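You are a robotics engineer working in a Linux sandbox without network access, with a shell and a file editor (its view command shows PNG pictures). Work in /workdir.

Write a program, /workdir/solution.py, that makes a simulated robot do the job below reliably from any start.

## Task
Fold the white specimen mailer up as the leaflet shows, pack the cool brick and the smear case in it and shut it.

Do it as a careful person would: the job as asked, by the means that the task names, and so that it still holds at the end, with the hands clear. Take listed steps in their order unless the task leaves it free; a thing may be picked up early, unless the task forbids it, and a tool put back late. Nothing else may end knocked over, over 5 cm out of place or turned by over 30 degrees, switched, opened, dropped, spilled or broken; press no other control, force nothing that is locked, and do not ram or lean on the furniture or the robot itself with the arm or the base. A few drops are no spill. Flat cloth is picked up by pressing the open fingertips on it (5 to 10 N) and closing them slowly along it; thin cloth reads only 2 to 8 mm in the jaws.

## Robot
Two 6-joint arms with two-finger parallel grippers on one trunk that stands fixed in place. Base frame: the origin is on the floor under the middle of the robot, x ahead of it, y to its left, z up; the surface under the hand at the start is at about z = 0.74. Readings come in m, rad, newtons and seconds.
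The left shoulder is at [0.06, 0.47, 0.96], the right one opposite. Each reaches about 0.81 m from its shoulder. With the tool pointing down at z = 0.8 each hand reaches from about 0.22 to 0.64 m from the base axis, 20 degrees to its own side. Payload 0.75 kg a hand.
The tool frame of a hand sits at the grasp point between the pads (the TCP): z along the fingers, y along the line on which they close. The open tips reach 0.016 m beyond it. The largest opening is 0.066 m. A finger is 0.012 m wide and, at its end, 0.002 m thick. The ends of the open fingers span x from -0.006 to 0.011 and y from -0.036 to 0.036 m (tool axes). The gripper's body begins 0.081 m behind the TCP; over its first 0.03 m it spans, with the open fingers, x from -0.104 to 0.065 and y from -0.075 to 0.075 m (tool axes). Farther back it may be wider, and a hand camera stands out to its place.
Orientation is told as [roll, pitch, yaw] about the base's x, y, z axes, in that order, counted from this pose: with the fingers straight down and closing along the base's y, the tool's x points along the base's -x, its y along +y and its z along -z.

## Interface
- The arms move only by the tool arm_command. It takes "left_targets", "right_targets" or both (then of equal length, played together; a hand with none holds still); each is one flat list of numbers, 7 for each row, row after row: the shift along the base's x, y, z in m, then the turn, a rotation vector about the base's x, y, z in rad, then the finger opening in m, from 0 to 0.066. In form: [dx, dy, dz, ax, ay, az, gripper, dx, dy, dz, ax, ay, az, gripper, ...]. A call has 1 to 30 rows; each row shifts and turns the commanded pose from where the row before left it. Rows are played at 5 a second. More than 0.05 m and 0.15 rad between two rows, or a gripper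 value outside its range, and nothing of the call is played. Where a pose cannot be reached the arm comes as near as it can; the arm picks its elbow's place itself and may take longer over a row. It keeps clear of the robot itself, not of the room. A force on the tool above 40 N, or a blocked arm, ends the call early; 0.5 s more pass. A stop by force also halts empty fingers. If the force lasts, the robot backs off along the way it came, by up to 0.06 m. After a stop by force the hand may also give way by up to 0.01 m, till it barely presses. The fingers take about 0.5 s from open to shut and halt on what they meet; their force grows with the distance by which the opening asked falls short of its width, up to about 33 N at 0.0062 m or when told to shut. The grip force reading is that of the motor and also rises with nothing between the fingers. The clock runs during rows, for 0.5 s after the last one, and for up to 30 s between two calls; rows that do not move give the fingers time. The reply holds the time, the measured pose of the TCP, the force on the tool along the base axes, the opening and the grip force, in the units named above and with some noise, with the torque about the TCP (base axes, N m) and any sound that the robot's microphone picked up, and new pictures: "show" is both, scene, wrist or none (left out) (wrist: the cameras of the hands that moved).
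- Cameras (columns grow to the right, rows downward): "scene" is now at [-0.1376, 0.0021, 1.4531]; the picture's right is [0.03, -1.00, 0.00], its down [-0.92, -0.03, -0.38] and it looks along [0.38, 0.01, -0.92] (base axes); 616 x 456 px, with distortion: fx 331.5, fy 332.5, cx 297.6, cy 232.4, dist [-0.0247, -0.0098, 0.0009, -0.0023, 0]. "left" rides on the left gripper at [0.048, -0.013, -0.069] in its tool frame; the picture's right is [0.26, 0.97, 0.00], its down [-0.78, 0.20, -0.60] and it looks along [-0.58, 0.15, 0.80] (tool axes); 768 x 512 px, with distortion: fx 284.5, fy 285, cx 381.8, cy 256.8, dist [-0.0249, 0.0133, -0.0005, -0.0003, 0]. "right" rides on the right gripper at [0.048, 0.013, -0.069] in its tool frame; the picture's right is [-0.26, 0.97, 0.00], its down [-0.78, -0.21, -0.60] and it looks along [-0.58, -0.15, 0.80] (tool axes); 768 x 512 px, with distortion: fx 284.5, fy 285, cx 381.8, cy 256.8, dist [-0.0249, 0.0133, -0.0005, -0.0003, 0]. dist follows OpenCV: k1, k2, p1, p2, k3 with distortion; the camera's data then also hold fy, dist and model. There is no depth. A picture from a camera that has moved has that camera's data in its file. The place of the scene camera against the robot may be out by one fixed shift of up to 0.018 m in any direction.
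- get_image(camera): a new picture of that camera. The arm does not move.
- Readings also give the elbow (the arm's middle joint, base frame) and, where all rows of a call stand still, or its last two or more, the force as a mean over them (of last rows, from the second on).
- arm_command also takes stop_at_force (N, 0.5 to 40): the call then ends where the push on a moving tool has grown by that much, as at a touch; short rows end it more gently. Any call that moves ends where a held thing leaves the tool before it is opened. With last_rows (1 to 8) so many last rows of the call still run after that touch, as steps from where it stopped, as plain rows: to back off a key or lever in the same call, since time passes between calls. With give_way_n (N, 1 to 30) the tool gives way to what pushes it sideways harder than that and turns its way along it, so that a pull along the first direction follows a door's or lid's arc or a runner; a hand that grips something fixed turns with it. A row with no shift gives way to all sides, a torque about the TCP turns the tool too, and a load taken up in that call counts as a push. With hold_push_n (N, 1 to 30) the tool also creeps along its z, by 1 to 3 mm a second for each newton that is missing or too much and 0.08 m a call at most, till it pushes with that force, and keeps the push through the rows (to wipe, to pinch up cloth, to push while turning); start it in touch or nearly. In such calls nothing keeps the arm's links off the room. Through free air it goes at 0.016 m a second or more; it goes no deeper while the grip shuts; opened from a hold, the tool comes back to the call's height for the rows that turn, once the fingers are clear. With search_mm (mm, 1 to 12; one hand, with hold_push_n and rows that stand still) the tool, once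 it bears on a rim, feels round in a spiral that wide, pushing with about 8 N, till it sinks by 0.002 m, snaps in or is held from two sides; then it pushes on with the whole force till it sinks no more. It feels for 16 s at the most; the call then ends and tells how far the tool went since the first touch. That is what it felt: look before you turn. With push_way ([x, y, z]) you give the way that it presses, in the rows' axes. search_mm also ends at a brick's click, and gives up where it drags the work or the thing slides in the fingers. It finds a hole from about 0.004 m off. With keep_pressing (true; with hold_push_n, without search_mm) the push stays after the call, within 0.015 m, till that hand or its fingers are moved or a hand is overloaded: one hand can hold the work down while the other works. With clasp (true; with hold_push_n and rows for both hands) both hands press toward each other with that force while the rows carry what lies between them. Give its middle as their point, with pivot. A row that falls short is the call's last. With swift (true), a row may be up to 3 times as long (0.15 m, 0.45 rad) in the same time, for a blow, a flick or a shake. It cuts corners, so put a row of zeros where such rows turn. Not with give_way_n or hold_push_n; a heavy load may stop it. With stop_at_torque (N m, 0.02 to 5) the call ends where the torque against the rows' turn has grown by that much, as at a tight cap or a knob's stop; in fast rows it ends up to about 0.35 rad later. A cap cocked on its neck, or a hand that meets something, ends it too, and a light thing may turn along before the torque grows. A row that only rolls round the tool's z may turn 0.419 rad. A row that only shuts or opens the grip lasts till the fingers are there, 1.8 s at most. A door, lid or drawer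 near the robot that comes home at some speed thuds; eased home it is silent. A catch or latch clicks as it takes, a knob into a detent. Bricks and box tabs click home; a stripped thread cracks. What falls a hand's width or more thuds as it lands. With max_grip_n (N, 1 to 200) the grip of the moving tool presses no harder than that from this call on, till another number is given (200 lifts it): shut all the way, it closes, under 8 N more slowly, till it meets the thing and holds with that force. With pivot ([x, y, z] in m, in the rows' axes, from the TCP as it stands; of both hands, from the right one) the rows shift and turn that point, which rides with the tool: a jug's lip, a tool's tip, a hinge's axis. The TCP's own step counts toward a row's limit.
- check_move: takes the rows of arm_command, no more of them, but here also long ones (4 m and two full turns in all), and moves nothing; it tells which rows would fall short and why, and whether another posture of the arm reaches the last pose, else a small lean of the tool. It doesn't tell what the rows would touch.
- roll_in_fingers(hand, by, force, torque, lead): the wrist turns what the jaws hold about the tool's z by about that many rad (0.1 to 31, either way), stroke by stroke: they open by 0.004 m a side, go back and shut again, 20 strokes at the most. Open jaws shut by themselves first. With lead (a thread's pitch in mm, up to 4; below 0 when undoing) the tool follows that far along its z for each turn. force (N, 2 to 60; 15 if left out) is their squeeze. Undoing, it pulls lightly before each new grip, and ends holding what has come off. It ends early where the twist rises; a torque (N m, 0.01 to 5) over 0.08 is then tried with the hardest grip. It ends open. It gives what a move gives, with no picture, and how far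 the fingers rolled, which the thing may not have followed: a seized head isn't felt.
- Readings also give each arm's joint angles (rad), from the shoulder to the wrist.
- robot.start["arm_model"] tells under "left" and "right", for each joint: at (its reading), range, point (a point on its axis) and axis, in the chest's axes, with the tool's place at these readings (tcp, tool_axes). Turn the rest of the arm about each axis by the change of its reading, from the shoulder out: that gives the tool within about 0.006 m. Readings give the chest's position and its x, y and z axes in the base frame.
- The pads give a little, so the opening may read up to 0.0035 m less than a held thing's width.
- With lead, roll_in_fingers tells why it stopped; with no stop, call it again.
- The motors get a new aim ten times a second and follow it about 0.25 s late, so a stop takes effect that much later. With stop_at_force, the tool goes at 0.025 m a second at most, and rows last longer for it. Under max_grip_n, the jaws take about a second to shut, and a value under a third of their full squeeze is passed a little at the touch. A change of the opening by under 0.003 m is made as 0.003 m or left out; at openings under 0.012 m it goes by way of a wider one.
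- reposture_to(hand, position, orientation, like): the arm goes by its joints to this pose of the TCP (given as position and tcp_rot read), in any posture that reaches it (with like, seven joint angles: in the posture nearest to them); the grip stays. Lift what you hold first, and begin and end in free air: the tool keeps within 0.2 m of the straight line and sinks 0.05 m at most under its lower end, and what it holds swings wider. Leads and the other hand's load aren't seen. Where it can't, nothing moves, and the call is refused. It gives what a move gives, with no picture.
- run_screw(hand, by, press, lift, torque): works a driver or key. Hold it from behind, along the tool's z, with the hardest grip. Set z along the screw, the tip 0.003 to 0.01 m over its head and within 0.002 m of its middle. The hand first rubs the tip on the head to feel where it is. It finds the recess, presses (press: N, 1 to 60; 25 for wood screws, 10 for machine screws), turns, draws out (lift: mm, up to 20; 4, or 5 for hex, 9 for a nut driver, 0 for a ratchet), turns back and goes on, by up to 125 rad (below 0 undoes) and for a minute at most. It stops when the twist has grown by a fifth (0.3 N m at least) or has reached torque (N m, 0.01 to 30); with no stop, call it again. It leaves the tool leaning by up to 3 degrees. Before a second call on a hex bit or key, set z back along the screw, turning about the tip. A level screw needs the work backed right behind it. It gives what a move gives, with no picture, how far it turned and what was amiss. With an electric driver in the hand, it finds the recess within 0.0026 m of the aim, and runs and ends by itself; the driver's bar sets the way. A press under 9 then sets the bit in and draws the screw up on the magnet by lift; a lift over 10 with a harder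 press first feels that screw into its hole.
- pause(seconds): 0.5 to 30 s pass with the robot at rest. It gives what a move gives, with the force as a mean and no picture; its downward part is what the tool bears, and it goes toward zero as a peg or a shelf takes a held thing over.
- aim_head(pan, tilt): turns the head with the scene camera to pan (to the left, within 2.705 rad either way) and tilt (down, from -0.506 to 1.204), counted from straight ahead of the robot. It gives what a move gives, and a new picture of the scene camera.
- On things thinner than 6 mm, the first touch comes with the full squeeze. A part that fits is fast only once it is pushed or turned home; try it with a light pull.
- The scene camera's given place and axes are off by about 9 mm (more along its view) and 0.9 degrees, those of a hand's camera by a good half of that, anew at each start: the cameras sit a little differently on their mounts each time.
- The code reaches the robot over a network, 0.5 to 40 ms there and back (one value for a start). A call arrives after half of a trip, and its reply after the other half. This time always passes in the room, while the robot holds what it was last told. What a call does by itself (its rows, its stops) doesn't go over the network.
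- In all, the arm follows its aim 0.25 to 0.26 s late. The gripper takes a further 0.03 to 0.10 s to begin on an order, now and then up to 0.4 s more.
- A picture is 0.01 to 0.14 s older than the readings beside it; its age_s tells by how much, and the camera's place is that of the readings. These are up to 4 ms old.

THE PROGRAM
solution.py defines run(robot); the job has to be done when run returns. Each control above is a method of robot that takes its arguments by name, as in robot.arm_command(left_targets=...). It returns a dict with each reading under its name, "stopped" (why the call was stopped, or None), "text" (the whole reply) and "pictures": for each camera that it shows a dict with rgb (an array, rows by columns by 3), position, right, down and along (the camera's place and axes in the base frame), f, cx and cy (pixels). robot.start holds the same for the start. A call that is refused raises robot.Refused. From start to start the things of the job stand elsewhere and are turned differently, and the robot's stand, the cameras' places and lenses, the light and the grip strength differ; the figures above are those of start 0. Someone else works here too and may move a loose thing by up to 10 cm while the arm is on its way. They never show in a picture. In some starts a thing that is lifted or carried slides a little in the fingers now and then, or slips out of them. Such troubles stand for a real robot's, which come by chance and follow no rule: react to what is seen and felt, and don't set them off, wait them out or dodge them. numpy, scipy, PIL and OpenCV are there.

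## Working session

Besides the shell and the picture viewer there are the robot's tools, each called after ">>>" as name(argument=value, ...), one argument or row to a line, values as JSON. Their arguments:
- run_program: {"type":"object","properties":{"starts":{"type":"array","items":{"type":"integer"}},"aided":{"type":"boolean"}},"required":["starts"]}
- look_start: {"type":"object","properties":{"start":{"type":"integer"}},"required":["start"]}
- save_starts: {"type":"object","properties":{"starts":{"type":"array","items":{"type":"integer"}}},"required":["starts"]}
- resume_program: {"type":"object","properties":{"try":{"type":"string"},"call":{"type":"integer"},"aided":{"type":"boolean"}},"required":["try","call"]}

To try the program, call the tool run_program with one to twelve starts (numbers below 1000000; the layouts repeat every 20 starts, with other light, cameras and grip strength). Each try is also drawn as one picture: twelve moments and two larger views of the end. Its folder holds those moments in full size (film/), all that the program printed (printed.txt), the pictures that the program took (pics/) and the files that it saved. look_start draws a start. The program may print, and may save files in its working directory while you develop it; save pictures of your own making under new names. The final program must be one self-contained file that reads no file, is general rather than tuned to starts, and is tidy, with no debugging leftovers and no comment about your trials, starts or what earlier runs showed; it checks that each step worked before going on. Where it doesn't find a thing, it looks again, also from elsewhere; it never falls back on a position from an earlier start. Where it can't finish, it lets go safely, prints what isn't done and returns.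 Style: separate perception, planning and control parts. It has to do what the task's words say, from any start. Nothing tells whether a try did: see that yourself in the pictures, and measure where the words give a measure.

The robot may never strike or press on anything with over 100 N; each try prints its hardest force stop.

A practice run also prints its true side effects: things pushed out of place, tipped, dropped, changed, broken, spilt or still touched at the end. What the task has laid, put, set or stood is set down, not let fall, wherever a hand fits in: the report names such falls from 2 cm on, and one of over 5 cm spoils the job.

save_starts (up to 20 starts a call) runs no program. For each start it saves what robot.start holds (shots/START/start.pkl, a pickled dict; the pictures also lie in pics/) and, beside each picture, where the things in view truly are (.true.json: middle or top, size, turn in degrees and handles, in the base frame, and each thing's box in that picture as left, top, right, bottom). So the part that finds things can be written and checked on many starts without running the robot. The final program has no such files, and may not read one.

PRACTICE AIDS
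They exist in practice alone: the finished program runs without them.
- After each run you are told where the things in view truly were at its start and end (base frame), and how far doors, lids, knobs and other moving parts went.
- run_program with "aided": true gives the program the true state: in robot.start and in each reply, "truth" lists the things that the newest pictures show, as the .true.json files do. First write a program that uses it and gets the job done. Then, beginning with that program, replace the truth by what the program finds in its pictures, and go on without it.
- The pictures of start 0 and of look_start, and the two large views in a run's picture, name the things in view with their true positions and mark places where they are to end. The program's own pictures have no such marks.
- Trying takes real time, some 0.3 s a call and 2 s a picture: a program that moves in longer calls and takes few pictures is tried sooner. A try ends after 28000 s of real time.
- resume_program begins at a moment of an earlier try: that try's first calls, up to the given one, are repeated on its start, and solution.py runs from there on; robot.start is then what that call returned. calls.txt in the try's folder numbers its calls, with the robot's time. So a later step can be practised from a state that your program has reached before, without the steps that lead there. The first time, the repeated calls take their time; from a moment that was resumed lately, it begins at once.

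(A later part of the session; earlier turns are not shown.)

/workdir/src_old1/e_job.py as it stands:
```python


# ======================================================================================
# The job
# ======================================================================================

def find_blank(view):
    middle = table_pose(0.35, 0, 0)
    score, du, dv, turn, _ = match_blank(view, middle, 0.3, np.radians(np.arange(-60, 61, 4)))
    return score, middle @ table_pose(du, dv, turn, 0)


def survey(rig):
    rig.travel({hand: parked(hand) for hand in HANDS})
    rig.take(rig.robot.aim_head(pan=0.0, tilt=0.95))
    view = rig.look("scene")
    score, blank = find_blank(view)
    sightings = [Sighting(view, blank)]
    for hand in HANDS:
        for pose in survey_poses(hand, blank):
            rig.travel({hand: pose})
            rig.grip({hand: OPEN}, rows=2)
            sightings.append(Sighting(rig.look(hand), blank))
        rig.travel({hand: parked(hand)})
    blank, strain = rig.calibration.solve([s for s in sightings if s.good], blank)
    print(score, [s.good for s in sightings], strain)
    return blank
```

```bash
cd /workdir && cat src/e_job.py
```

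```text
# ======================================================================================
# Basic skills
# ======================================================================================

class Workbench:
    """The rig together with what is known of the things on the table: looking, and the basic moves."""

    def __init__(self, rig):
        self.rig = rig
        self.mailer = None                               # as last seen, and as the moves since should have left it
        self.last_seen = dict.fromkeys(CREASES, 0.0)     # its creases when it was last measured
        self.certainty = 0.0                             # the share of its edges that were then found
        self.last_glimpse = Pose()                       # its pose when the scene camera last saw it alone
        self.items = [Item("cool brick", "blue", mm(100, 52, 16)), Item("smear case", "red", mm(84, 40, 16))]

    @property
    def angles(self):
        return self.mailer.angles

    # ---- looking ----

    def find_blank(self):
        """The scene camera's view of the flat blank, and roughly where that lies."""
        middle = table_pose(0.35, 0, 0)
        for pan, tilt in ((0.0, 0.95), (0.35, 1.05), (-0.35, 1.05)):
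            self.rig.take(self.rig.robot.aim_head(pan=pan, tilt=tilt))
            self.wait(0.5)
            view = self.rig.look("scene")
            _, du, dv, turn, _ = match_blank(view, middle, 0.3, np.radians(np.arange(-60, 61, 4)))
            blank = middle @ table_pose(du, dv, turn, 0)
            sighting = Sighting(view, blank)
            if sighting.good:
                return sighting, blank
        raise Setback("the flat mailer is not to be seen")

    def survey(self):
        """Finds the flat blank and uses it to calibrate the arms and the cameras."""
        rig = self.rig
        self.park()
        first, blank = self.find_blank()
        sightings = [first]
        for hand in HANDS:
            for pose in survey_poses(hand, blank):
                self.move(hand, pose, OPEN)
                self.wait(0.5)
                sightings.append(Sighting(rig.look(hand), blank))
            self.move(hand, parked(hand))
        if Sighting(rig.look("scene"), blank).camera.inverse().gap(first.camera.inverse())[0] > 6 * MM:
            raise Setback("the mailer was moved")
        sightings = [sighting for sighting in sightings if sighting.good]
        blank, strains = rig.calibration.solve(sightings, blank)
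        for arm in rig.arms.values():
            arm.restart()
        agreeing = [sighting.view.camera for sighting, strain in zip(sightings, strains) if strain < 3]
        self.note("strains", strains.round(1))
        if min(agreeing.count(hand) for hand in HANDS) < 4:
            raise Setback("the pictures of the mailer do not agree")
        self.mailer = Mailer(blank)

    def measure(self, *creases):
        """Updates the mailer's pose and the given creases from the scene camera and the hands that stand back."""
        cameras = [hand for hand in HANDS
                   if self.rig.tool(hand).near(self.mailer.pose @ watching(hand), 0.08, 0.5) and not self.load(hand)]
        views = [self.rig.look(camera) for camera in ("scene", *cameras)]
        mailer, self.certainty = track_mailer(views, shape_guesses(self.mailer, self.last_seen), creases)
        if self.certainty < 0.45:
            raise Setback("the mailer is not to be seen")
        self.mailer, self.last_seen = mailer, dict(mailer.angles)

    def confirm_place(self):
        """Makes sure that nobody has moved the mailer while a hand was on its way."""
        mailer = locate_mailer(self.rig.look("scene"), self.mailer)
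        if mailer is None:
            return
        known, self.last_glimpse = (self.mailer.pose, self.last_glimpse), mailer.pose
        if not any(mailer.pose.near(pose, 5 * MM, 0.05) for pose in known) or not mailer.pose.near(known[0], 15 * MM, 0.15):
            self.mailer = mailer
            raise Setback("the mailer was moved")

    def find(self, item):
        """Searches the table for an item with the scene camera, then with the hands' cameras."""
        self.park()
        for camera, pose in [("scene", None)] + [(hand, pose) for hand in HANDS for pose in lookout_poses(hand)]:
            if pose is not None:
                self.move(OTHER[camera], parked(OTHER[camera]))
                self.move(camera, pose)
            item.pose = locate_item(self.rig.look(camera), item, np.array([0.38, 0, TABLE_Z]), (0.16, 0.6))
            if item.pose is not None:
                return
        raise Setback(f"the {item.name} is not to be seen")

    # ---- moving through free air ----

    def room(self, hand, but=None):
        things = [thing for thing in [self.mailer, *self.items] if thing not in (None, but) and thing.pose is not None]
        points = np.vstack([np.zeros((0, 3))] + [thing.points() for thing in things])
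        other = OTHER[hand]
        return Room(hand, points, self.rig.joints(other), self.rig.arms[other].width, self.load(hand))

    def move(self, hand, pose, opening=None):
        """Takes a hand to a pose, round everything that is in the way; the jaws widen only once they have room."""
        arm, room = self.rig.arms[hand], self.room(hand)
        opening = arm.grip if opening is None else opening
        end = inverse(hand, pose)
        if end is None or joint_margin(end) < 0.04:
            raise Setback(f"the {hand} hand cannot reach {np.round(pose.p, 3)}")
        path = plan_transit(room, self.rig.joints(hand), end, max(opening, arm.width))
        cramped = takewhile(lambda q: opening > arm.grip and room.gap(q, opening) < 8 * MM, path[:-3])
        self.rig.swing(hand, path, [arm.grip for _ in cramped] + [opening])

    def move_both(self, poses):
        """Opens the hands and takes them to their poses, first the one that has reached farther across."""
        for hand in sorted(poses, key=lambda hand: SIDE[hand] * (self.rig.tool(hand) @ mm(0, 0, -100) - poses[hand].p)[1]):
            if not self.rig.tool(hand).near(poses[hand], 0.02, 0.15):
                self.move(hand, poses[hand], None if self.load(hand) else OPEN)

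    def stand_back(self, *hands):
        self.move_both({hand: self.mailer.pose @ watching(hand) for hand in hands})

    def park(self):
        self.move_both({hand: parked(hand) for hand in HANDS})

    def slide(self, hand, *shifts):
        """Shifts a hand in straight lines, each shift counted from where it is now."""
        start = self.rig.goal(hand)
        self.rig.follow({hand: [start.shifted(shift) for shift in shifts]}, step=12 * MM, free=True)

    def draw_back(self, hand, distance):
        self.slide(hand, -distance * self.rig.goal(hand).R[:, 2])

    def withdraw(self):
        """After a setback: lets go of the card and takes the hands out of the work, the higher one first."""
        rig = self.rig
        for hand in sorted(HANDS, key=lambda hand: -rig.tool(hand).p[2]):
            arm = rig.arms[hand]
            arm.restart()
            if self.room(hand).gap(rig.joints(hand), arm.width) < 15 * MM:
                with suppress(Setback):
                    if arm.grip < arm.width - MM and not self.load(hand):
                        rig.grip({hand: arm.width + 0.015}, max_grip_n=200)
                    back = -rig.goal(hand).R[:, 2] + (0, 0, 0.2)
                    self.slide(hand, 0.01 * back, 0.065 * back)

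    def wait(self, seconds):
        self.rig.take(self.rig.robot.pause(seconds=seconds))

    # ---- touching ----

    def lead(self, hand, poses, step_mm, pushes=None, openings=None, free=False):
        """Leads one hand through poses given in the mailer's frame, as are the pushes."""
        frame = self.mailer.pose
        self.rig.follow({hand: [frame @ pose for pose in poses]}, None if openings is None else {hand: openings},
                        step_mm * MM, free, None if pushes is None else {hand: np.array(pushes) @ frame.R.T})

    def trail(self, hand):
        """How far a hand's fingertips are from where they were sent."""
        return self.rig.tool(hand) @ TIP - self.rig.goal(hand) @ TIP

    def relax(self, hand):
        self.rig.follow({hand: [self.rig.tool(hand)]})

    def insist(self, hand):
        """Pushes harder till a loaded hand no longer trails sideways, where the arm is soft; gives the push."""
        rig, goal = self.rig, self.rig.goal(hand)
        sideways = unit(np.cross((0, 0, 1), goal.p - shoulder(hand)))
        for _ in range(4):
            trail = self.trail(hand) @ sideways
            if abs(trail) < 1.5 * MM:
                break
            rig.follow({hand: [goal] * 2}, pushes={hand: rig.arms[hand].push - np.clip(200 * trail, -2, 2) * sideways})
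        return self.mailer.pose.R.T @ rig.arms[hand].push

    def land(self, poses, force):
        """Sets fingertips down from just above and presses; gives how far above its pose each hand came to rest."""
        rig, rises = self.rig, dict.fromkeys(poses, 0.0)

        def press(forces):
            rig.follow({hand: [pose.shifted((0, 0, rises[hand] + z)) for z in mm(1.5, 0, 0)] for hand, pose in poses.items()},
                       step=2 * MM, pushes={hand: np.outer((0.2, 0.6, 1), (0, 0, -forces[hand])) for hand in poses})

        rig.follow({hand: [pose.shifted(mm(0, 0, 6))] for hand, pose in poses.items()}, step=6 * MM, free=True)
        probing = {hand: max(force, 3 * MM / rig.arms[hand].softness()) for hand in poses}
        for _ in range(4):
            press(probing)
            rises = {hand: rise + self.trail(hand)[2] for hand, rise in rises.items()}
            if max(abs(self.trail(hand)[2]) for hand in poses) < MM:
                break
        if max(probing.values()) > force + 1:
            press(dict.fromkeys(poses, force))
        for hand in poses:
            rig.arms[hand].holding = True
        self.note("landed", {hand: round(rise / MM, 1) for hand, rise in rises.items()})
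        return rises

    def approach(self, hand, pose, opening):
        """Brings a hand to a pose in the frame of the mailer, which nothing holds yet."""
        self.move(hand, self.mailer.pose @ pose, opening)
        self.confirm_place()

    def hold(self, hand, u, v, R, opening=0.0, force=13):
        """Holds the mailer down at a point of a panel that lies flat."""
        pose = touching(mm(u, v, CARD / MM), R, opening)
        self.approach(hand, pose.shifted(mm(0, 0, 25)), opening)
        self.land({hand: self.mailer.pose @ pose}, force)

    def bear_on_wall(self, hand, u, v, lean):
        """Presses on the top of a finished side wall with the side of a finger."""
        s = SIDE[hand]
        pose = touching(mm(u, v * s, 61.5), attitude(0, lean * s, 0))
        self.approach(hand, pose.shifted(mm(0, 5 * s, 22)), 0.0)
        self.land({hand: self.mailer.pose @ pose}, 11)

    def leave_wall(self, hand):
        self.rig.follow({hand: [self.rig.goal(hand), self.rig.tool(hand).shifted(mm(0, 0, 1))]}, free=True)
        self.draw_back(hand, 0.035)

    def lead_braced(self, hand, poses, step_mm, pushes):
        """Leads a hand that pushes along the table, while the holding hand, soft sideways, leans against that push."""
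        rig, holder, frame = self.rig, OTHER[hand], self.mailer.pose
        pushes, held = np.array(pushes) @ frame.R.T, rig.goal(holder)
        sideways = unit(np.cross((0, 0, 1), held.p - shoulder(holder)))
        braces = -0.45 * np.outer(pushes @ sideways, sideways) + rig.arms[holder].push * (0, 0, 1)
        rig.follow({hand: [frame @ pose for pose in poses], holder: [held]}, step=step_mm * MM,
                   pushes={hand: pushes, holder: braces})

    def lift_off(self, *hands):
        start = {hand: self.rig.tool(hand) for hand in hands}
        self.rig.follow({hand: [self.rig.goal(hand), start[hand].shifted(mm(0, 0, 4)), start[hand].shifted(mm(0, 0, 25))]
                         for hand in hands}, step=10 * MM, free=True)

    def pinch(self, hand):
        """Shuts the jaws on a panel."""
        self.rig.grip({hand: 0.0})
        self.check_pinch(hand)

    def check_pinch(self, hand):
        if self.rig.arms[hand].width < 0.8 * MM:
            raise Setback(f"the {hand} hand does not hold the card")

    def pinch_wall(self, hand):
        """Holds the mailer by a finished side wall; gives the hand's pose in the mailer's frame."""
        pose = placed(mm(-22, SIDE[hand] * 95, 32), attitude(-28, 0, 0))
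        self.approach(hand, pose @ Pose(mm(0, 0, -55)), 0.034)
        self.lead(hand, [pose], 8, free=True)
        self.pinch(hand)
        return pose

    def let_go_wall(self, hand):
        self.relax(hand)
        self.rig.grip({hand: 0.03})
        self.draw_back(hand, 0.055)

    # ---- carrying the items ----

    def load(self, hand):
        """The item that a hand carries, if it is still between the jaws."""
        for item in self.items:
            if item.hand == hand:
                if abs(self.rig.arms[hand].width - item.size[1]) < 7 * MM:
                    return item
                item.hand = None
        return None

    def check_load(self, hand, item):
        if self.load(hand) is not item:
            raise Setback(f"the {item.name} is not in the jaws")

    def pick(self, item):
        """Takes an item from where it lies, unless a hand carries it already."""
        if item.hand and self.load(item.hand):
            return
        if item.pose is None:
            self.find(item)
        rig, hand = self.rig, "left" if item.pose.p[1] > 0 else "right"
        grip = self.reach_over(item, hand)
        grasp = item.pose @ grip
        rig.follow({hand: [grasp.shifted(mm(0, 0, 65)), grasp.shifted(mm(0, 0, 25))]}, step=12 * MM, free=True)
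        rig.follow({hand: [grasp]}, step=4 * MM)
        rig.grip({hand: 0.0}, rows=2, max_grip_n=14)
        item.pose, item.hand, item.grip = None, hand, grip
        self.check_load(hand, item)

    def reach_over(self, item, hand):
        """Brings the open hand over an item, following it if it is found elsewhere; gives the grip to take."""
        for _ in range(7):
            grip = easiest(self.room(hand, but=item), [item.pose], block_grips(hand), OPEN)
            if grip is None:
                self.nudge(item, hand)
            elif self.hover(item, hand, item.pose @ grip, OPEN):
                return grip
        raise Setback(f"the {hand} hand finds no grip on the {item.name}")

    def hover(self, item, hand, pose, opening):
        """Brings a hand above a pose at an item; tells whether the item still lies as it did."""
        expected = item.pose
        self.move(hand, pose.shifted(mm(0, 0, 80) + 0.025 * pose.R[:, 0] * (1, 1, 0)), opening)
        self.look_at(item, hand)
        return item.pose.near(expected, 10 * MM, 0.2)

    def nudge(self, item, hand):
        """Drags an item that lies too cramped for the jaws toward open table, with a fingertip on its top."""
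        touch = easiest(self.room(hand, but=item), [Pose()], fingertip_poses(hand, item), 0.0)
        if touch is None:
            item.pose = None
            raise Setback(f"the {hand} hand cannot get at the {item.name}")
        if not self.hover(item, hand, touch, 0.0):
            return
        way = unit(((0.38, 0.4 * SIDE[hand], 0) - item.pose.p) * (1, 1, 0))
        self.land({hand: touch}, 5)
        self.rig.follow({hand: [self.rig.goal(hand).shifted(0.06 * way)]}, step=5 * MM, pushes={hand: 2 * way - (0, 0, 5)})
        item.pose = item.pose.shifted(0.06 * way)
        self.lift_off(hand)

    def look_at(self, item, camera):
        """Updates the pose of an item from a camera that has it in view."""
        expected, item.pose = item.pose, locate_item(self.rig.look(camera), item, item.pose.p, 0.1)
        if item.pose is None:
            raise Setback(f"the {item.name} is not where it was")
        if item.pose.R[:, 0] @ expected.R[:, 0] < 0:
            item.pose = item.pose @ Pose(R=rot_z(np.pi))

    def set_down(self, item, pose):
        """Lowers a carried item from above `pose` till it rests, lets go of it and looks where it lies."""
        hand = item.hand
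        self.check_load(hand, item)
        self.land({hand: pose @ item.grip}, 3)
        self.check_load(hand, item)
        self.rig.grip({hand: self.rig.arms[hand].width + 7 * MM}, max_grip_n=200)
        item.pose, item.hand = pose, None
        self.slide(hand, mm(0, 0, 30), mm(-8, 0, 80))
        self.look_at(item, hand)
```

```bash
cd /workdir && cat src/g_job.py
```

```text
# ======================================================================================
# The job
# ======================================================================================

BACK_EARS = ("left back ear", "right back ear")
EARS = BACK_EARS + ("left front ear", "right front ear")
FOLDING_HALF_WIDTH = 0.31


class Job(Folder):
    """The steps in the leaflet's order; each is attempted till the pictures show that it is done."""

    def note(self, *args):
        pass

    def achieve(self, aim, attempt, done, creases=(), tries=5):
        """`attempt` and `done` are told how many attempts have gone before."""
        for number in range(tries):
            if done(number):
                return
            try:
                attempt(number)
            except Setback as setback:
                print(f"Setback while trying to {aim}: {setback}")
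                self.withdraw()
            if creases:
                self.inspect(*creases)
        if not done(tries):
            raise Unfinished(aim)

    def bend(self, aim, attempt, least, creases):
        """Gets creases to their least angles; each new attempt bends further, and is let off with a little less."""
        self.achieve(aim, lambda number: attempt(3 * min(number, 2)),
                     lambda number: all(self.angles[crease] > angle - max(number - 1, 0) for crease, angle in least.items()),
                     {*least, *creases})

    def prepare(self):
        self.achieve("find the mailer", lambda _: self.survey(), lambda _: self.mailer is not None)
        for item in self.items:
            self.achieve(f"find the {item.name}", lambda _: self.find(item), lambda _: item.pose is not None)
        for item in self.items:
            self.achieve(f"set the {item.name} aside", lambda _: self.set_aside(item),
                         lambda _: item.pose is not None and np.abs(item.points()[:, 1]).min() > FOLDING_HALF_WIDTH, tries=8)

    def walls(self):
        self.achieve("crease the back wall", lambda _: self.crease_back(), lambda _: self.angles["back"] > 28,
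                     ("back", "lid"), tries=10)
        self.bend("crease the front wall", lambda _: self.crease_front(), {"front": 20}, WALLS)
        self.bend("fold the back wall up", self.fold_back, {"back": 82}, WALLS + BACK_EARS)
        self.bend("fold the front wall up", self.fold_front, {"front": 84}, WALLS + EARS)

    def ears(self):
        for hand in HANDS:
            self.bend(f"fold the {hand} ears in", lambda further: self.fold_ears(hand, further),
                      {f"{hand} back ear": 84, f"{hand} front ear": 84}, WALLS)
        self.bend("stand the walls upright", self.square_walls, {"front": 85, "back": 82}, WALLS)

    def side(self, hand):
        self.achieve(f"make the {hand} wall", lambda _: self.advance_flap(hand), lambda _: self.is_latched(hand),
                     (*WALLS, f"{hand} outer", f"{hand} inner"), tries=16)
        self.angles.update(flap_angles(hand, 90, 88, 92))

    def packing(self):
        for item in self.items:
            self.achieve(f"pack the {item.name}", lambda _: self.pack(item), lambda _: self.is_packed(item), WALLS, tries=8)

    def closing(self):
        self.bend("fold the tuck flap", self.fold_tuck, {"tuck": 52}, ["lid"])
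        for hand in ("right", "left"):
            self.bend(f"fold the {hand} wing in", lambda further: self.fold_wing(hand, further), {f"{hand} wing": 86}, ["lid"])
        self.achieve("shut the lid", lambda _: self.shut_lid(), lambda _: self.angles["back"] + self.angles["lid"] > 174,
                     (*WALLS, "tuck"))

    def work(self):
        self.prepare()
        self.walls()
        self.ears()
        self.side("right")
        self.side("left")
        self.packing()
        self.closing()

    def clear_hands(self):
        """Puts down what is still carried and takes the hands away from the work."""
        self.withdraw()
        for item in filter(None, map(self.load, HANDS)):
            with suppress(Setback):
                self.set_aside(item)
        with suppress(Setback):
            self.park()


def run(robot):
    job = Job(Rig(robot))
    try:
        job.work()
        print("The mailer is folded, packed and shut.")
    except Unfinished as aim:
        print(f"Not done: could not {aim}, nor what comes after it.")
    job.clear_hands()
```

```bash
cd /workdir && sed -n 1,300p src/f_fold.py
```

```text
# ======================================================================================
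# The folds
# ======================================================================================

PRYING_PLACE = (0.305, 0.02, np.radians(-15))
FOLDING_PLACE = (0.405, 0.0, 0.0)
CLOSING_PLACE = (0.39, 0.0, 0.0)
WALLS = ("front", "back", "lid")


class Folder(Workbench):
    """One attempt at each fold. Card keeps about 0.6 of a bend, so all creases are bent far beyond square."""

    presses = 0    # on the side wall that was last rolled in

    # ---- moving the mailer ----

    def inspect(self, *creases):
        """Stands back and measures; again if the mailer is found far from where it was thought to be."""
        for _ in range(3):
            expected = self.mailer.pose
            try:
                self.stand_back(*HANDS)
            except Setback:
                self.withdraw()
                with suppress(Setback):
                    self.park()
                    self.stand_back(*HANDS)
            with suppress(Setback):
                self.measure(*creases)
                if self.mailer.pose.near(expected, 0.04, 0.25):
                    return
        raise Unfinished("keep the mailer in view")

    def bring_to(self, place, distance=9 * MM, angle=0.06):
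        goal = table_pose(*place, self.mailer.pose.p[2])
        for _ in range(4):
            if self.mailer.pose.near(goal, distance, angle):
                return
            if self.angles["left outer"] < 10:
                self.drag(goal)
            else:
                self.carry(goal)
            self.inspect()

    def drag(self, goal):
        """Drags the mailer with a fingertip of each hand."""
        start = self.mailer.pose
        spots = {hand: easiest(self.room(hand, but=self.mailer), [start, goal], dragging_poses(hand, self.angles), 0.0)
                 for hand in HANDS}
        if None in spots.values():
            raise Setback("the mailer lies out of reach")
        for hand in HANDS:
            self.move(hand, (start @ spots[hand]).shifted(mm(0, 0, 25)), 0.0)
        self.confirm_place()
        rises = self.land({hand: start @ spots[hand] for hand in HANDS}, 7)
        spots = {hand: spot.shifted((0, 0, rises[hand])) for hand, spot in spots.items()}
        pulls = {hand: 3 * unit((goal @ spot).p - (start @ spot).p) for hand, spot in spots.items()}
        self.rig.follow({hand: [start.toward(goal, share) @ spots[hand] for share in (0.02, 0.33, 0.66, 1, 1)] for hand in HANDS},
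                        step=5 * MM, pushes={hand: [pulls[hand] + (0, 0, -7)] * 4 + [(0, 0, -4)] for hand in HANDS})
        self.mailer.pose = goal
        self.lift_off(*HANDS)

    def carry(self, goal):
        """Slides the mailer by its finished right wall."""
        grip = self.pinch_wall("right")
        self.rig.follow({"right": [self.mailer.pose.toward(goal, share) @ grip for share in (0.5, 1)]}, step=4 * MM)
        self.mailer.pose = goal
        self.let_go_wall("right")

    # ---- front and back walls ----

    def crease_back(self):
        """Gets the lid off the table, then bends the back wall up by the lid's right wing.

        The lid is measured while the base is held down: a slightly creased blank can rock over onto its lid.
        """
        self.bring_to(PRYING_PLACE)
        self.hold("left", -8, 10, attitude(-5, 22, 90), force=11)
        for _ in range(6):
            self.stand_back("right")
            self.measure("back", "lid")
            if (panel_poses(self.angles)["right wing"] @ mm(170, -136, 0))[2] > 9 * MM:
                break
            self.pry_lid()
        else:
            raise Setback("the lid stays on the table")
        self.scoop_wing()
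        self.lead("right", [wing_pinch(back, 6, twist) for back, twist in ((45, 10), (55, 25), (65, 30), (78, 30))], 6)
        self.angles.update(back=40, lid=6)
        self.wait(8)
        self.lead("right", [wing_pinch(60, 6, 10), wing_pinch(45, 6)], 6)
        self.leave_wing()
        self.lift_off("left")

    def pry_lid(self):
        """Buckles the lid up by pushing on the rim of its right wing, so that the wing stays off the table."""
        R, spot, outward = attitude(8, -22, 70), mm(211, -108, 0), rot_z(-0.34)[:, 0]
        corner = lowest_corner(R, OPEN, (1, 0, 0))

        def rim(back):
            return panel_poses({"back": back, "lid": min(0.8 * back, 10 + 0.2 * back)})["lid"] @ spot

        beside = placed(spot + 6 * MM * outward, R, corner)
        self.move("right", self.mailer.pose @ beside.shifted(mm(0, 0, 30)), OPEN)
        rise = self.land({"right": self.mailer.pose @ beside}, 3)["right"]

        def follow_rim(knots, step, weight=0):
            self.lead_braced("right", [placed(rim(back) + (0, 0, rise), R, corner) for back, _ in knots], step,
                             [force * unit(mm(56.5, -40, 0) - rim(back)) - (0, 0, weight) for back, force in knots])

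        follow_rim([(0, 8)] * 2, 2, 3.5)
        follow_rim([(3, 8), (6, 8), (10, 8), (15, 7), (20, 6), (26, 5), (32, 4), (38, 3)], 6)
        self.note("pried")
        self.wait(4)
        follow_rim([(30, 1), (22, 0), (14, 0)], 8)
        self.slide("right", *(mm((0, 0, 0), (22, -8, 0), (25, -45, 0)) @ self.mailer.pose.R.T))
        self.angles.update(back=10, lid=2)

    def scoop_wing(self):
        """Scoops the raised wing up with the lower finger and pinches it."""
        def tip(v, z):
            return placed(mm(178, v, z), attitude(0, -58, 0), mm(3.5, -33, 16.5))

        self.move("right", self.mailer.pose @ tip(-175, 25), OPEN)
        self.lead("right", [tip(-165, 9), tip(-150, 4.5)], 5, free=True)
        self.lead("right", [tip(-123, 4.5)], 5)
        scoop = [(5, 12, 5, 17, 25, 66), (12, 15, 8, 20, 15, 66), (20, 18, 10, 25, 8, 66), (26, 18, 10, 30, 0, 26),
                 (32, 16, 8, 30, 0, 8)]
        self.lead("right", [wing_pinch(back, lid, 0, wing, 0, depth, ramp, width * MM)
                            for back, lid, wing, depth, ramp, width in scoop], 5, openings=[row[-1] * MM for row in scoop])
        self.pinch("right")

    def reach_wing(self):
        """Brings the open right hand beside the lid's right wing; gives the pose that has the wing between the jaws."""
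        back, lid = self.angles["back"], self.angles["lid"]
        around = wing_pinch(back, lid, ramp=np.interp(back + lid, (45, 65), (25, 0)), opening=0.0)
        self.move("right", self.mailer.pose @ around.shifted(mm(0, -55, 0)), 0.06)
        return around

    def pinch_wing(self, around):
        back, lid = self.angles["back"], self.angles["lid"]
        self.lead("right", [around], 8, free=True)
        self.lead("right", [wing_pinch(max(back, 52), lid, opening=0.0)], 6, openings=[0.012])
        self.pinch("right")

    def leave_wing(self):
        self.rig.grip({"right": 0.062})
        self.slide("right", *(mm((0, -45, 0), (-30, -70, 40)) @ self.mailer.pose.R.T))

    def hold_flap(self, harder):
        self.hold("left", 0, 175, attitude(0, 28, 90), OPEN, 17 + harder / 2)

    def crease_front(self):
        """Holds the front wall on the table and tips the rest of the mailer up, which creases that wall."""
        self.bring_to(FOLDING_PLACE)
        around = self.reach_wing()
        self.hold("left", -78, -20, attitude(-22, 10, -90))
        self.pinch_wing(around)
        self.lead("right", [wing_pinch(44, 6, twist, front=front)
                            for front, twist in ((10, 5), (20, 5), (35, 10), (45, 10), (53, 12), (63, 12))], 8)
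        self.note("tipped")
        self.wait(12)
        self.lead("right", [wing_pinch(44, 6, front=front) for front in (55, 45, 35)], 8)
        self.lift_off("left")
        self.angles["front"] = 38
        self.move("left", rpy_pose((0.30, 0.30, 0.98), 0, 0, -1.2))
        self.lead("right", [wing_pinch(back, 6, front=front) for front, back in ((25, 44), (12, 46), (0, 49))], 8)
        self.angles.update(front=32, back=42)
        self.leave_wing()

    def press_home(self, hand, pose, push):
        """Presses till the hand has sunk to the pose, since card gives way slowly, and lets the crease take."""
        for harder in np.arange(1.0, 2.3, 0.12):
            self.lead(hand, [pose], 2, [harder * np.array(push)])
            self.wait(1.5)
            if self.trail(hand)[2] < 1.5 * MM:
                break
        self.note("home", harder)
        self.lead(hand, [pose], 2, [0.6 * harder * np.array(push)])
        self.wait(8)

    def fold_back(self, further):
        """Presses the back wall far over with the upright lid."""
        self.bring_to(FOLDING_PLACE)
        around = self.reach_wing()
        self.hold_flap(further)
        self.pinch_wing(around)
        self.lead("right", [wing_pinch(*row) for row in ((70, 6, 5), (100, 6, 16), (120, -2, 28))
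                            if row[0] > min(self.angles["back"], 110)], 7)
        self.check_pinch("right")
        self.angles.update({"back": 87, "lid": -29, "left back ear": -26, "right back ear": -26})
        knots = [(127, -17, 20, 12), (134, -35, 10, 9), (141, -50, 5, 7)]
        self.lead("right", [wing_pinch(*row[:3]) for row in knots], 3, [(0, 0, -row[3]) for row in knots])
        self.press_home("right", wing_pinch(156 + further / 2, -55, 11 + further / 2), (0, 0, -8))
        self.lead("right", [wing_pinch(*row) for row in ((135, -47), (110, -38))], 8)
        self.leave_wing()
        self.lift_off("left")

    def fold_front(self, further):
        """Pushes the front wall far over."""
        self.bring_to(FOLDING_PLACE)
        self.hold_flap(further)
        start = self.angles["front"]
        first = front_push(start, -16, 0.056)
        self.move("right", self.mailer.pose @ first.shifted(mm(-8, 0, 25)), 0.056)
        self.lead("right", [first.shifted(mm(-8, 0, 0)), first.shifted(mm(-2, 0, 0))], 6, free=True)
        knots = [(angle, -18, 0.056, 4, angle) for angle in (36, 50, 65, 80, 95) if angle > start]
        knots += [(110, -22, 0.05, 4, 115), (125, -25, 0.04, 5, 135), (138, -28, 0.035, 8, 152)]
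        self.lead("right", [front_push(*row[:3]) for row in knots], 5,
                  [force * rot_y(np.radians(way))[:, 2] for *_, force, way in knots], [row[2] for row in knots])
        self.angles.update({"front": 88, "left front ear": -13, "right front ear": -13})
        self.press_home("right", front_push(150 + further, -28, 0.035), (2.6, 0, -9.7))
        self.lead("right", [front_push(*row, 0.035) for row in ((125, -25), (110, -22), (95, -20), (75, -20))], 10)
        self.slide("right", mm(0, 0, 40))
        self.lift_off("left")

    def square_walls(self, further):
        """Nudges the walls upright again: folding the ears in leaves them leaning out."""
        self.bring_to(FOLDING_PLACE, 13 * MM, 0.08)
        self.hold_flap(further)
        if self.angles["front"] < 87:
            first = front_push(self.angles["front"] - 5, -12, 0.05)
            self.move("right", self.mailer.pose @ first.shifted(mm(-5, 0, 25)), 0.05)
            self.lead("right", [first.shifted(mm(-5, 0, 0))], 6, free=True)
            self.lead("right", [front_push(93 + further, -12, 0.05)], 3, [(1.5, 0, 0)])
            self.lead("right", [first, first.shifted(mm(0, 0, 30))], 8, free=True)
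            self.angles["front"] = 89
        if self.angles["back"] < 87:
            lid = self.angles["lid"]
            self.lead("right", [self.reach_wing()], 8, free=True)
            self.lead("right", [wing_pinch(94 + further, lid + 12, opening=0.06)], 4)
            self.lead("right", [wing_pinch(90, lid, opening=0.0)], 8, free=True)
            self.angles["back"] = 88
            self.leave_wing()
        self.lift_off("left")

    # ---- ears ----

    # Where the fingertip touches an ear, and rows of: the ear's angle, the hand's lean toward u and outward, its yaw.
    EAR_SWEEPS = {
        "back": ((78, 139), [(-38, 12, 54, 90), (-10, 3, 48, 90), (25, -6, 42, 90), (50, -14, 26, 85), (75, -24, 12, 80),
                             (100, -31, 5, 85), (130, -33, 3, 90), (156, -33, 3, 90)]),
        "front": ((-80, 140), [(-38, 2, 45, 90), (30, 0, 45, 90), (70, 0, 38, 90), (100, 0, 22, 90), (130, 0, 8, 90),
                               (159, 0, 3, 90)]),
    }

    def fold_ears(self, hand, further):
        self.bring_to(FOLDING_PLACE)
        other, s = OTHER[hand], -SIDE[hand]
        self.hold(other, 0, 120 * s, attitude(0, 28 * s, 90 * s), OPEN, 16)
        for wall in ("back", "front"):
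            if self.angles[f"{hand} {wall} ear"] < 85:
                self.fold_ear(hand, wall, further)
        self.lift_off(other)

    def fold_ear(self, hand, wall, further):
        """Sweeps an ear far in with a fingertip."""
        s, ear = SIDE[hand], f"{hand} {wall} ear"
        (u, v), knots = self.EAR_SWEEPS[wall]

        def touch(angle, lean_u, lean_v, yaw):
            return against({**self.angles, wall: 87, ear: angle}, ear, (u, s * v), attitude(lean_u, s * lean_v, -s * yaw))

        deepest, *last = knots[-1]
        path = [touch(*row) for row in between(knots, 3)[:-1] if row[0] > self.angles[ear] - 36]
        self.move(hand, self.mailer.pose @ path[0] @ Pose(mm(0, 0, -40)), 0.0)
        self.lead(hand, path[:1], 8, free=True)
        self.lead(hand, path[1:] + [touch(deepest + further, *last)], 5)
        self.angles[ear] = 90
        self.wait(10)
        self.lead(hand, [touch(135, *last), touch(110, *last), touch(110, *last) @ Pose(mm(0, 0, -50))], 10, free=True)

    # ---- side walls ----

    def hold_base(self, hand):
        self.bring_to(FOLDING_PLACE, 13 * MM, 0.08)
        s = SIDE[hand]
        self.hold(hand, -16, 37 * s, attitude(0, 19 * s, 90 * s))

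    def pry_flap(self, hand):
        """Buckles a side flap up by pushing on its end, so that the end stays off the table."""
        s, inner = SIDE[hand], f"{hand} inner"
        out, R = np.array([0, s, 0.0]), attitude(0, 18 * s, 0)

        def rim(outer, rest):
            return under_edge(flap_angles(hand, outer, rest / 2, rest / 2), inner, (0, s * 220.4), R, 0.04, out)

        def push(outer, rest):
            return 7 * unit(s * mm(0, 98, 0) - rim(outer, rest) @ lowest_corner(R, 0.04, out))

        self.hold_base(OTHER[hand])
        beside = self.mailer.pose @ rim(0, 0).shifted(7 * MM * out)
        self.move(hand, beside.shifted(mm(0, 0, 20)), 0.04)
        level = (0, 0, self.land({hand: beside}, 3)[hand])
        self.lead_braced(hand, [rim(0, 0).shifted(level)] * 3, 2, [(0, -7 * s, -2)])
        arc = ((2, 3), (4, 9), (6, 16), (5, 24), (3, 32), (1, 40), (0, 48))
        self.lead_braced(hand, [rim(*row).shifted(level) for row in arc], 3, [push(*row) for row in arc])
```

```bash
cd /workdir && sed -n 300,580p src/f_fold.py
```

```text
        self.lead_braced(hand, [rim(*row).shifted(level) for row in arc], 3, [push(*row) for row in arc])
        self.angles.update(flap_angles(hand, 0, 8, 10))
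        self.wait(3)
        self.note("pried")
        self.lead_braced(hand, [rim(*arc[-1])] * 2, 6, [(0, 0, 0)])
        self.slide(hand, self.mailer.pose.R @ (0.03 * out))
        self.lift_off(OTHER[hand])

    def raise_flap(self, hand):
        """Slips a finger under the flap's end and lifts the outer wall up against the ears."""
        s, inner = SIDE[hand], f"{hand} inner"
        out, R = np.array([0, s, 0.0]), attitude(0, 42 * s, 0)

        def tip(v, z):
            return placed(mm(0, s * v, z), R, lowest_corner(R, 0.04, out))

        def touch(*angles):
            return against(flap_angles(hand, *angles), inner, (-5, s * 208), R, 0.04, out)

        self.hold_base(OTHER[hand])
        self.move(hand, self.mailer.pose @ tip(240, 25), 0.04)
        self.lead(hand, [tip(231, 9), tip(228, 4)], 4, free=True)
        self.lead(hand, [tip(205, 4)], 3, [-2 * out])
        self.lead(hand, [touch(*row) for row in ((5, 18, 6), (20, 20, 8), (40, 21, 9), (55, 21, 9), (70, 21, 9), (85, 21, 9),
                                                 (90, 26, 12), (90, 36, 15))], 7)
        self.angles.update(flap_angles(hand, 48, 14, 16))
        self.wait(5)
        self.lead(hand, [touch(*row) for row in ((85, 24, 7), (60, 22, 5), (35, 18, 3))], 12, free=True)
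        self.draw_back(hand, 0.03)
        self.lift_off(OTHER[hand])

    def is_rolled(self, hand):
        return self.angles[f"{hand} outer"] > 82 and (self.has_clicked() or self.angles[f"{hand} inner"] > 85)

    def is_latched(self, hand):
        return self.is_rolled(hand) and self.presses > (0 if self.has_clicked() else 2)

    def advance_flap(self, hand):
        """Does what a side flap needs next, by how it is seen to stand."""
        end = panel_poses(self.angles)[f"{hand} inner"] @ (0, SIDE[hand] * INNER_END, 0)
        if self.is_rolled(hand):
            self.latch_flap(hand)
        elif self.angles[f"{hand} outer"] > 25:
            self.close_side(hand)
        elif end[2] > 7 * MM:
            self.raise_flap(hand)
        else:
            self.pry_flap(hand)

    def close_side(self, hand):
        """Rolls a raised flap in over the ears, which stand too high for that on a wall that leans out."""
        self.presses = 0
        self.rig.sounds.clear()
        if self.angles["left outer"] < 10 and (self.angles["front"] < 85 or self.angles["back"] < 83):
            self.square_walls(0)
            self.inspect(*WALLS)
        self.hold_base(OTHER[hand])
        self.roll_flap(hand)
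        self.hook_flap(hand)

    def roll_flap(self, hand):
        """Rolls the inner wall over and down with one finger while the other backs the outer wall.

        On the way the finger presses the wall's narrow top square, which would else lift the tabs off their slots.
        """
        s, outer, inner = SIDE[hand], f"{hand} outer", f"{hand} inner"
        inward = np.array([0, -s, 0.0])

        def touch(*row):
            R = attitude(-18, s * row[3], 0)
            return against(flap_angles(hand, *row[:3]), inner, (-12, s * 208), R, 0.056, inward)

        def astride(v, z, outside, lean=0):
            R = attitude(np.interp(lean, (10, 25), (-18, -10)), s * lean, 0)
            opening = (outside - v) * MM / np.cos(np.radians(lean))
            return placed(mm(-12, s * v, z), R, lowest_corner(R, opening, inward)), opening

        def roll(knots):
            poses, openings = zip(*[astride(*row[:4]) for row in knots])
            self.lead(hand, poses, 2, [push * inward - (0, 0, weight) for *_, weight, push in knots], openings)

        if self.angles[inner] < 40:
            path = [touch(*row) for row in ((35, 18, 3, 15), (60, 24, 8, 15), (88, 25, 9, 15), (90, 38, 15, 15),
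                                            (90, 55, 15, 15), (90, 70, 15, 15))]
            self.move(hand, self.mailer.pose @ path[0].shifted(mm(0, 0, 25)), 0.056)
            self.lead(hand, path[:1], 8, free=True)
            self.lead(hand, path[1:], 6)
            self.note("level")
        else:
            pose, opening = astride(50, 64, 101, 18)
            pose = panel_poses({outer: 90})[outer].inverse() @ pose
            walls = [panel_poses({outer: angle})[outer] for angle in np.linspace(min(self.angles[outer], 80) - 8, 90, 5)]
            self.move(hand, self.mailer.pose @ walls[0] @ pose @ Pose(mm(0, 0, -45)), opening)
            self.lead(hand, [walls[0] @ pose], 6)
            self.note("astride")
            self.lead(hand, [wall @ pose for wall in walls], 4, [0.6 * k * wall.R[:, 2] for k, wall in enumerate(walls)])
            self.note("upright")
        roll([(48, 63, 100.6, 15, 1, 0), (66, 63, 100, 38, 2, 1), (80, 61, 100, 60, 3, 3), (80, 56, 100, 60, 10, 3),
              (80, 54, 104, 60, 16, 2)])
        self.angles.update(flap_angles(hand, 52, 45, 55))
        self.wait(5)
        self.note("squared")
        roll([(80, 52, 102, 54, 12, 1), (79, 44, 101, 35, 8, 1), (79, 32, 101, 22, 4, 0)])
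        self.wait(3)
        self.note("half")
        roll([(77, 18, 101, 10, 2, 0), (76, 14, 101, 0, 2, 0), (87, 12, 100, 0, 0, 0)])
        self.angles.update(flap_angles(hand, 90, 81, 99))
        self.note("down")

    def has_clicked(self):
        return self.rig.sounds.count("click") >= 2

    def hook_flap(self, hand):
        """Grips the double wall and rocks the hand inward, which shears the inner wall's tabs down into their slots."""
        self.lead(hand, [wall_grip(hand, 33)], 6, openings=[0.016], free=True)
        self.rig.grip({hand: 0.0}, max_grip_n=20)
        self.note("gripped")
        self.lift_off(OTHER[hand])
        self.stand_back(OTHER[hand])
        for _ in range(4):
            self.rig.grip({hand: 0.0}, max_grip_n=30)
            self.lead(hand, [wall_grip(hand, 33, rock) for rock in (0, 12, 24)], 2, [(0, 0, -10)])
            self.note("rocked")
            self.relax(hand)
            if self.has_clicked():
                break
            self.rig.grip({hand: self.rig.arms[hand].width + 5 * MM})
            self.lead(hand, [wall_grip(hand, 33)], 4, openings=[0.014], free=True)
        self.rig.grip({hand: 0.03}, max_grip_n=200)
        self.lead(hand, [wall_grip(hand, 45), wall_grip(hand, 85)], 10, openings=[0.036], free=True)

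    def latch_flap(self, hand):
        """Presses on the inner wall's top till both tabs have clicked."""
        self.bear_on_wall(hand, 0, 80, 62)
        self.presses += 1
        for force in (14, 17, 20, 23, 26):
            self.note("pressed")
            if self.rig.arms[hand].force[2] > 27 or (force > 20 and self.has_clicked()):
                break
            self.rig.follow({hand: [self.rig.goal(hand)] * 3}, pushes={hand: np.outer((2, 1, 0), (0, 0, 1)) - (0, 0, force)})
        self.leave_wall(hand)

    # ---- packing ----

    def set_aside(self, item):
        """Moves an item out of the room that the folding needs."""
        self.pick(item)
        hand = item.hand
        others = [other.pose.p for other in self.items if other.pose is not None]
        spots = [table_pose(x, 0.44 * SIDE[hand], turn, self.mailer.pose.p[2])
                 for x in (0.36, 0.30, 0.44, 0.50) for turn in np.radians(np.arange(0, 360, 30))]
        spot = max((spot for spot in spots if all(np.linalg.norm(spot.p - p) > 0.11 for p in others)),
                   key=lambda spot: min(0.4, *(ease(hand, (spot @ item.grip).shifted((0, 0, z))) for z in (0, 0.08)))
                   - 0.02 * (spot @ item.grip).gap(self.rig.tool(hand))[1] - abs(spot.p[0] - 0.36))
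        self.slide(hand, mm(0, 0, 35))
        self.move(hand, (spot @ item.grip).shifted(mm(0, 0, 30)))
        self.set_down(item, spot)

    def pack(self, item):
        """Lays an item in the middle of the mailer, on what is in there already, with its length from side to side."""
        self.pick(item)
        hand = item.hand
        self.slide(hand, mm(0, 0, 85))
        self.check_load(hand, item)
        self.stand_back(OTHER[hand])
        self.measure()
        u, v, level = -MM, 0.0, CARD
        for below in filter(self.is_packed, self.items):
            u, v = np.clip((self.mailer.pose.inverse() @ below.pose.p)[:2], mm(-7, -20), mm(5, 20))
            level += below.size[2]
        spot = max((table_pose(u, v, turn, level) for turn in (-np.pi / 2, np.pi / 2)),
                   key=lambda spot: -SIDE[hand] * (spot @ item.grip).R[1, 2])
        tool = spot @ item.grip
        self.approach(hand, tool.shifted(mm(-8, 0, 85)), None)
        self.check_load(hand, item)
        self.lead(hand, [tool.shifted(mm(-4, 0, 45)), tool.shifted(mm(0, 0, 18))], 8, free=True)
        self.set_down(item, self.mailer.pose @ spot)

    def is_packed(self, item):
        return item.pose is not None and (np.abs(self.mailer.pose.inverse() @ item.pose.p)[:2] < mm(42, 62)).all()

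    # ---- the lid ----

    def turn_flap(self, hand, name, grip, deepest, rest):
        """Pinches a flap of the lid with the hand at `grip` (in the flat blank) and turns it about its crease."""
        def pinch(angle):
            return panel_poses({**self.angles, name: angle})[name] @ grip

        start, away = max(self.angles[name], 22), Pose(mm(0, 0, -55))
        self.move(hand, self.mailer.pose @ pinch(start) @ away, 0.06)
        self.lead(hand, [pinch(start)], 8, free=True)
        self.pinch(hand)
        self.lead(hand, [pinch(angle) for angle in np.linspace(start, deepest, 9)[1:]], 8)
        self.angles[name] = rest
        self.wait(6)
        self.lead(hand, [pinch(angle) for angle in np.linspace(deepest, rest, 4)[1:]], 10)
        self.rig.grip({hand: 0.03})
        self.lead(hand, [pinch(rest) @ away], 10, free=True)

    def hold_wall(self, hand):
        self.bring_to(CLOSING_PLACE, 11 * MM)
        self.lead(hand, [self.pinch_wall(hand)], 2, [(0, 0, -8)])

    def fold_tuck(self, further):
        self.hold_wall("left")
        grip = placed(mm(243, -50, 1.4), rot_z(np.radians(24)) @ attitude(0, -90, 180))
        self.turn_flap("right", "tuck", grip, 115 + further, 66)
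        self.let_go_wall("left")

    def fold_wing(self, hand, further):
        """Turns a wing in, then squeezes it far over toward the lid."""
        s, wing = SIDE[hand], f"{hand} wing"
        self.hold_wall(OTHER[hand])
        R = attitude(0, 90 * s, 0)
        if self.angles[wing] < 50:
            self.turn_flap(hand, wing, placed(mm(162, s * 111, 1.4), rot_z(np.radians(-35 * s)) @ R), 104, 58)
        lid = panel_poses(self.angles)["lid"]

        def pad(v, z, opening):
            return lid @ placed(mm(178, s * v, z), R, TIP + (0, np.sign(R[2, 1]) * opening * MM / 2, 0))

        def go(knots, step, free=False):
            self.lead(hand, [pad(*row) for row in knots], step, openings=[row[2] * MM for row in knots], free=free)

        squeezed = 2 + 49.4 * np.sin(np.radians(157 + further))
        self.move(hand, self.mailer.pose @ pad(150, 26, 60), 0.06)
        go([(125, 26, 60)], 8, True)
        go([(105, 28, 60), (92, 34, 60), (78, 36, 56), (50, 33, 45), (36, 31, 38)], 5)
        go([(36, squeezed, squeezed)], 3)
        self.angles[wing] = 91
        self.wait(6)
        go([(36, 45, 48), (45, 61, 66), (45, 61, 66), (150, 61, 66)], 8, True)
        self.let_go_wall(OTHER[hand])

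    def shut_lid(self):
        """Pulls the lid down with one finger while the other turns the tuck flap in behind the front wall."""
        def hand_attitude(lid, tilt):
            return rot_y(np.radians(-tilt)) @ attitude(0, np.interp(lid, (0, 50), (35, 6)), -90)

        def pull(lid, tilt, opening=OPEN):
            return against({**self.angles, "lid": lid}, "lid", (212, 0), hand_attitude(lid, tilt), opening, (1, 0, 0))

        def astride(lid, tuck, depth):
            poses = panel_poses({**self.angles, "lid": lid, "tuck": tuck})
            behind, before = poses["lid"] @ mm(210, 0, 0), poses["tuck"] @ mm(TUCK_U / MM + depth, 0, 0)
            across = behind - before
            R, opening = hand_attitude(lid, np.degrees(np.arctan2(across[2], across[0]))), np.linalg.norm(across)
            return placed(before, R, lowest_corner(R, opening, (-1, 0, 0))), opening

        self.bring_to(CLOSING_PLACE, 11 * MM)
        self.bear_on_wall("right", -5, 90.5, 75)
        start = self.angles["lid"]
        first = pull(start - 10, 0)
        self.move("left", self.mailer.pose @ first @ Pose(mm(0, 0, -70)), OPEN)
        self.lead("left", [first], 8, free=True)
        self.angles["back"] = 89
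        if start < 68:
            arc = [lid for lid in (0, 15, 30, 45) if lid > start] + [54]
            self.lead("left", [pull(lid, 0) for lid in arc], 6, [-2.3 * rot_y(np.radians(-lid))[:, 0] for lid in arc])
            self.angles["lid"] = 40
            self.note("pulled")
            poses, openings = zip(*[astride(54, *row) for row in ((66, 34), (85, 36), (100, 36), (116, 36))])
            self.lead("left", poses, 4, [(-1, 0, -2), (1, 0, -3), (1.5, 0, -3), (1.8, 0, -3)], openings)
            self.note("turned")
            push = self.insist("left")
            self.note("insisted", push)
            poses, openings = zip(*[astride(*row) for row in ((62, 114, 33), (70, 104, 27), (76, 94, 20))])
            self.lead("left", poses, 3, [push * (0.7, 0.7, 1), (0.5, 0, -2.5), (0, 0, -2)], openings)
            self.note("entered")
        self.lead("left", [pull(78, 20, 0.06), pull(82, 10, 0.06)], 5, [(0, 0, -1.5)], [0.06])
        push = self.insist("left") * (1, 1, 0)
        self.note("low", push)
        self.angles.update(lid=90, tuck=88)
        self.lead("left", [pull(91, 5, 0.06)] * 2, 4, [push - (0, 0, 4), push - (0, 0, 10)])
        self.leave_wall("right")
        self.wait(3)
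        self.lift_off("left")
```

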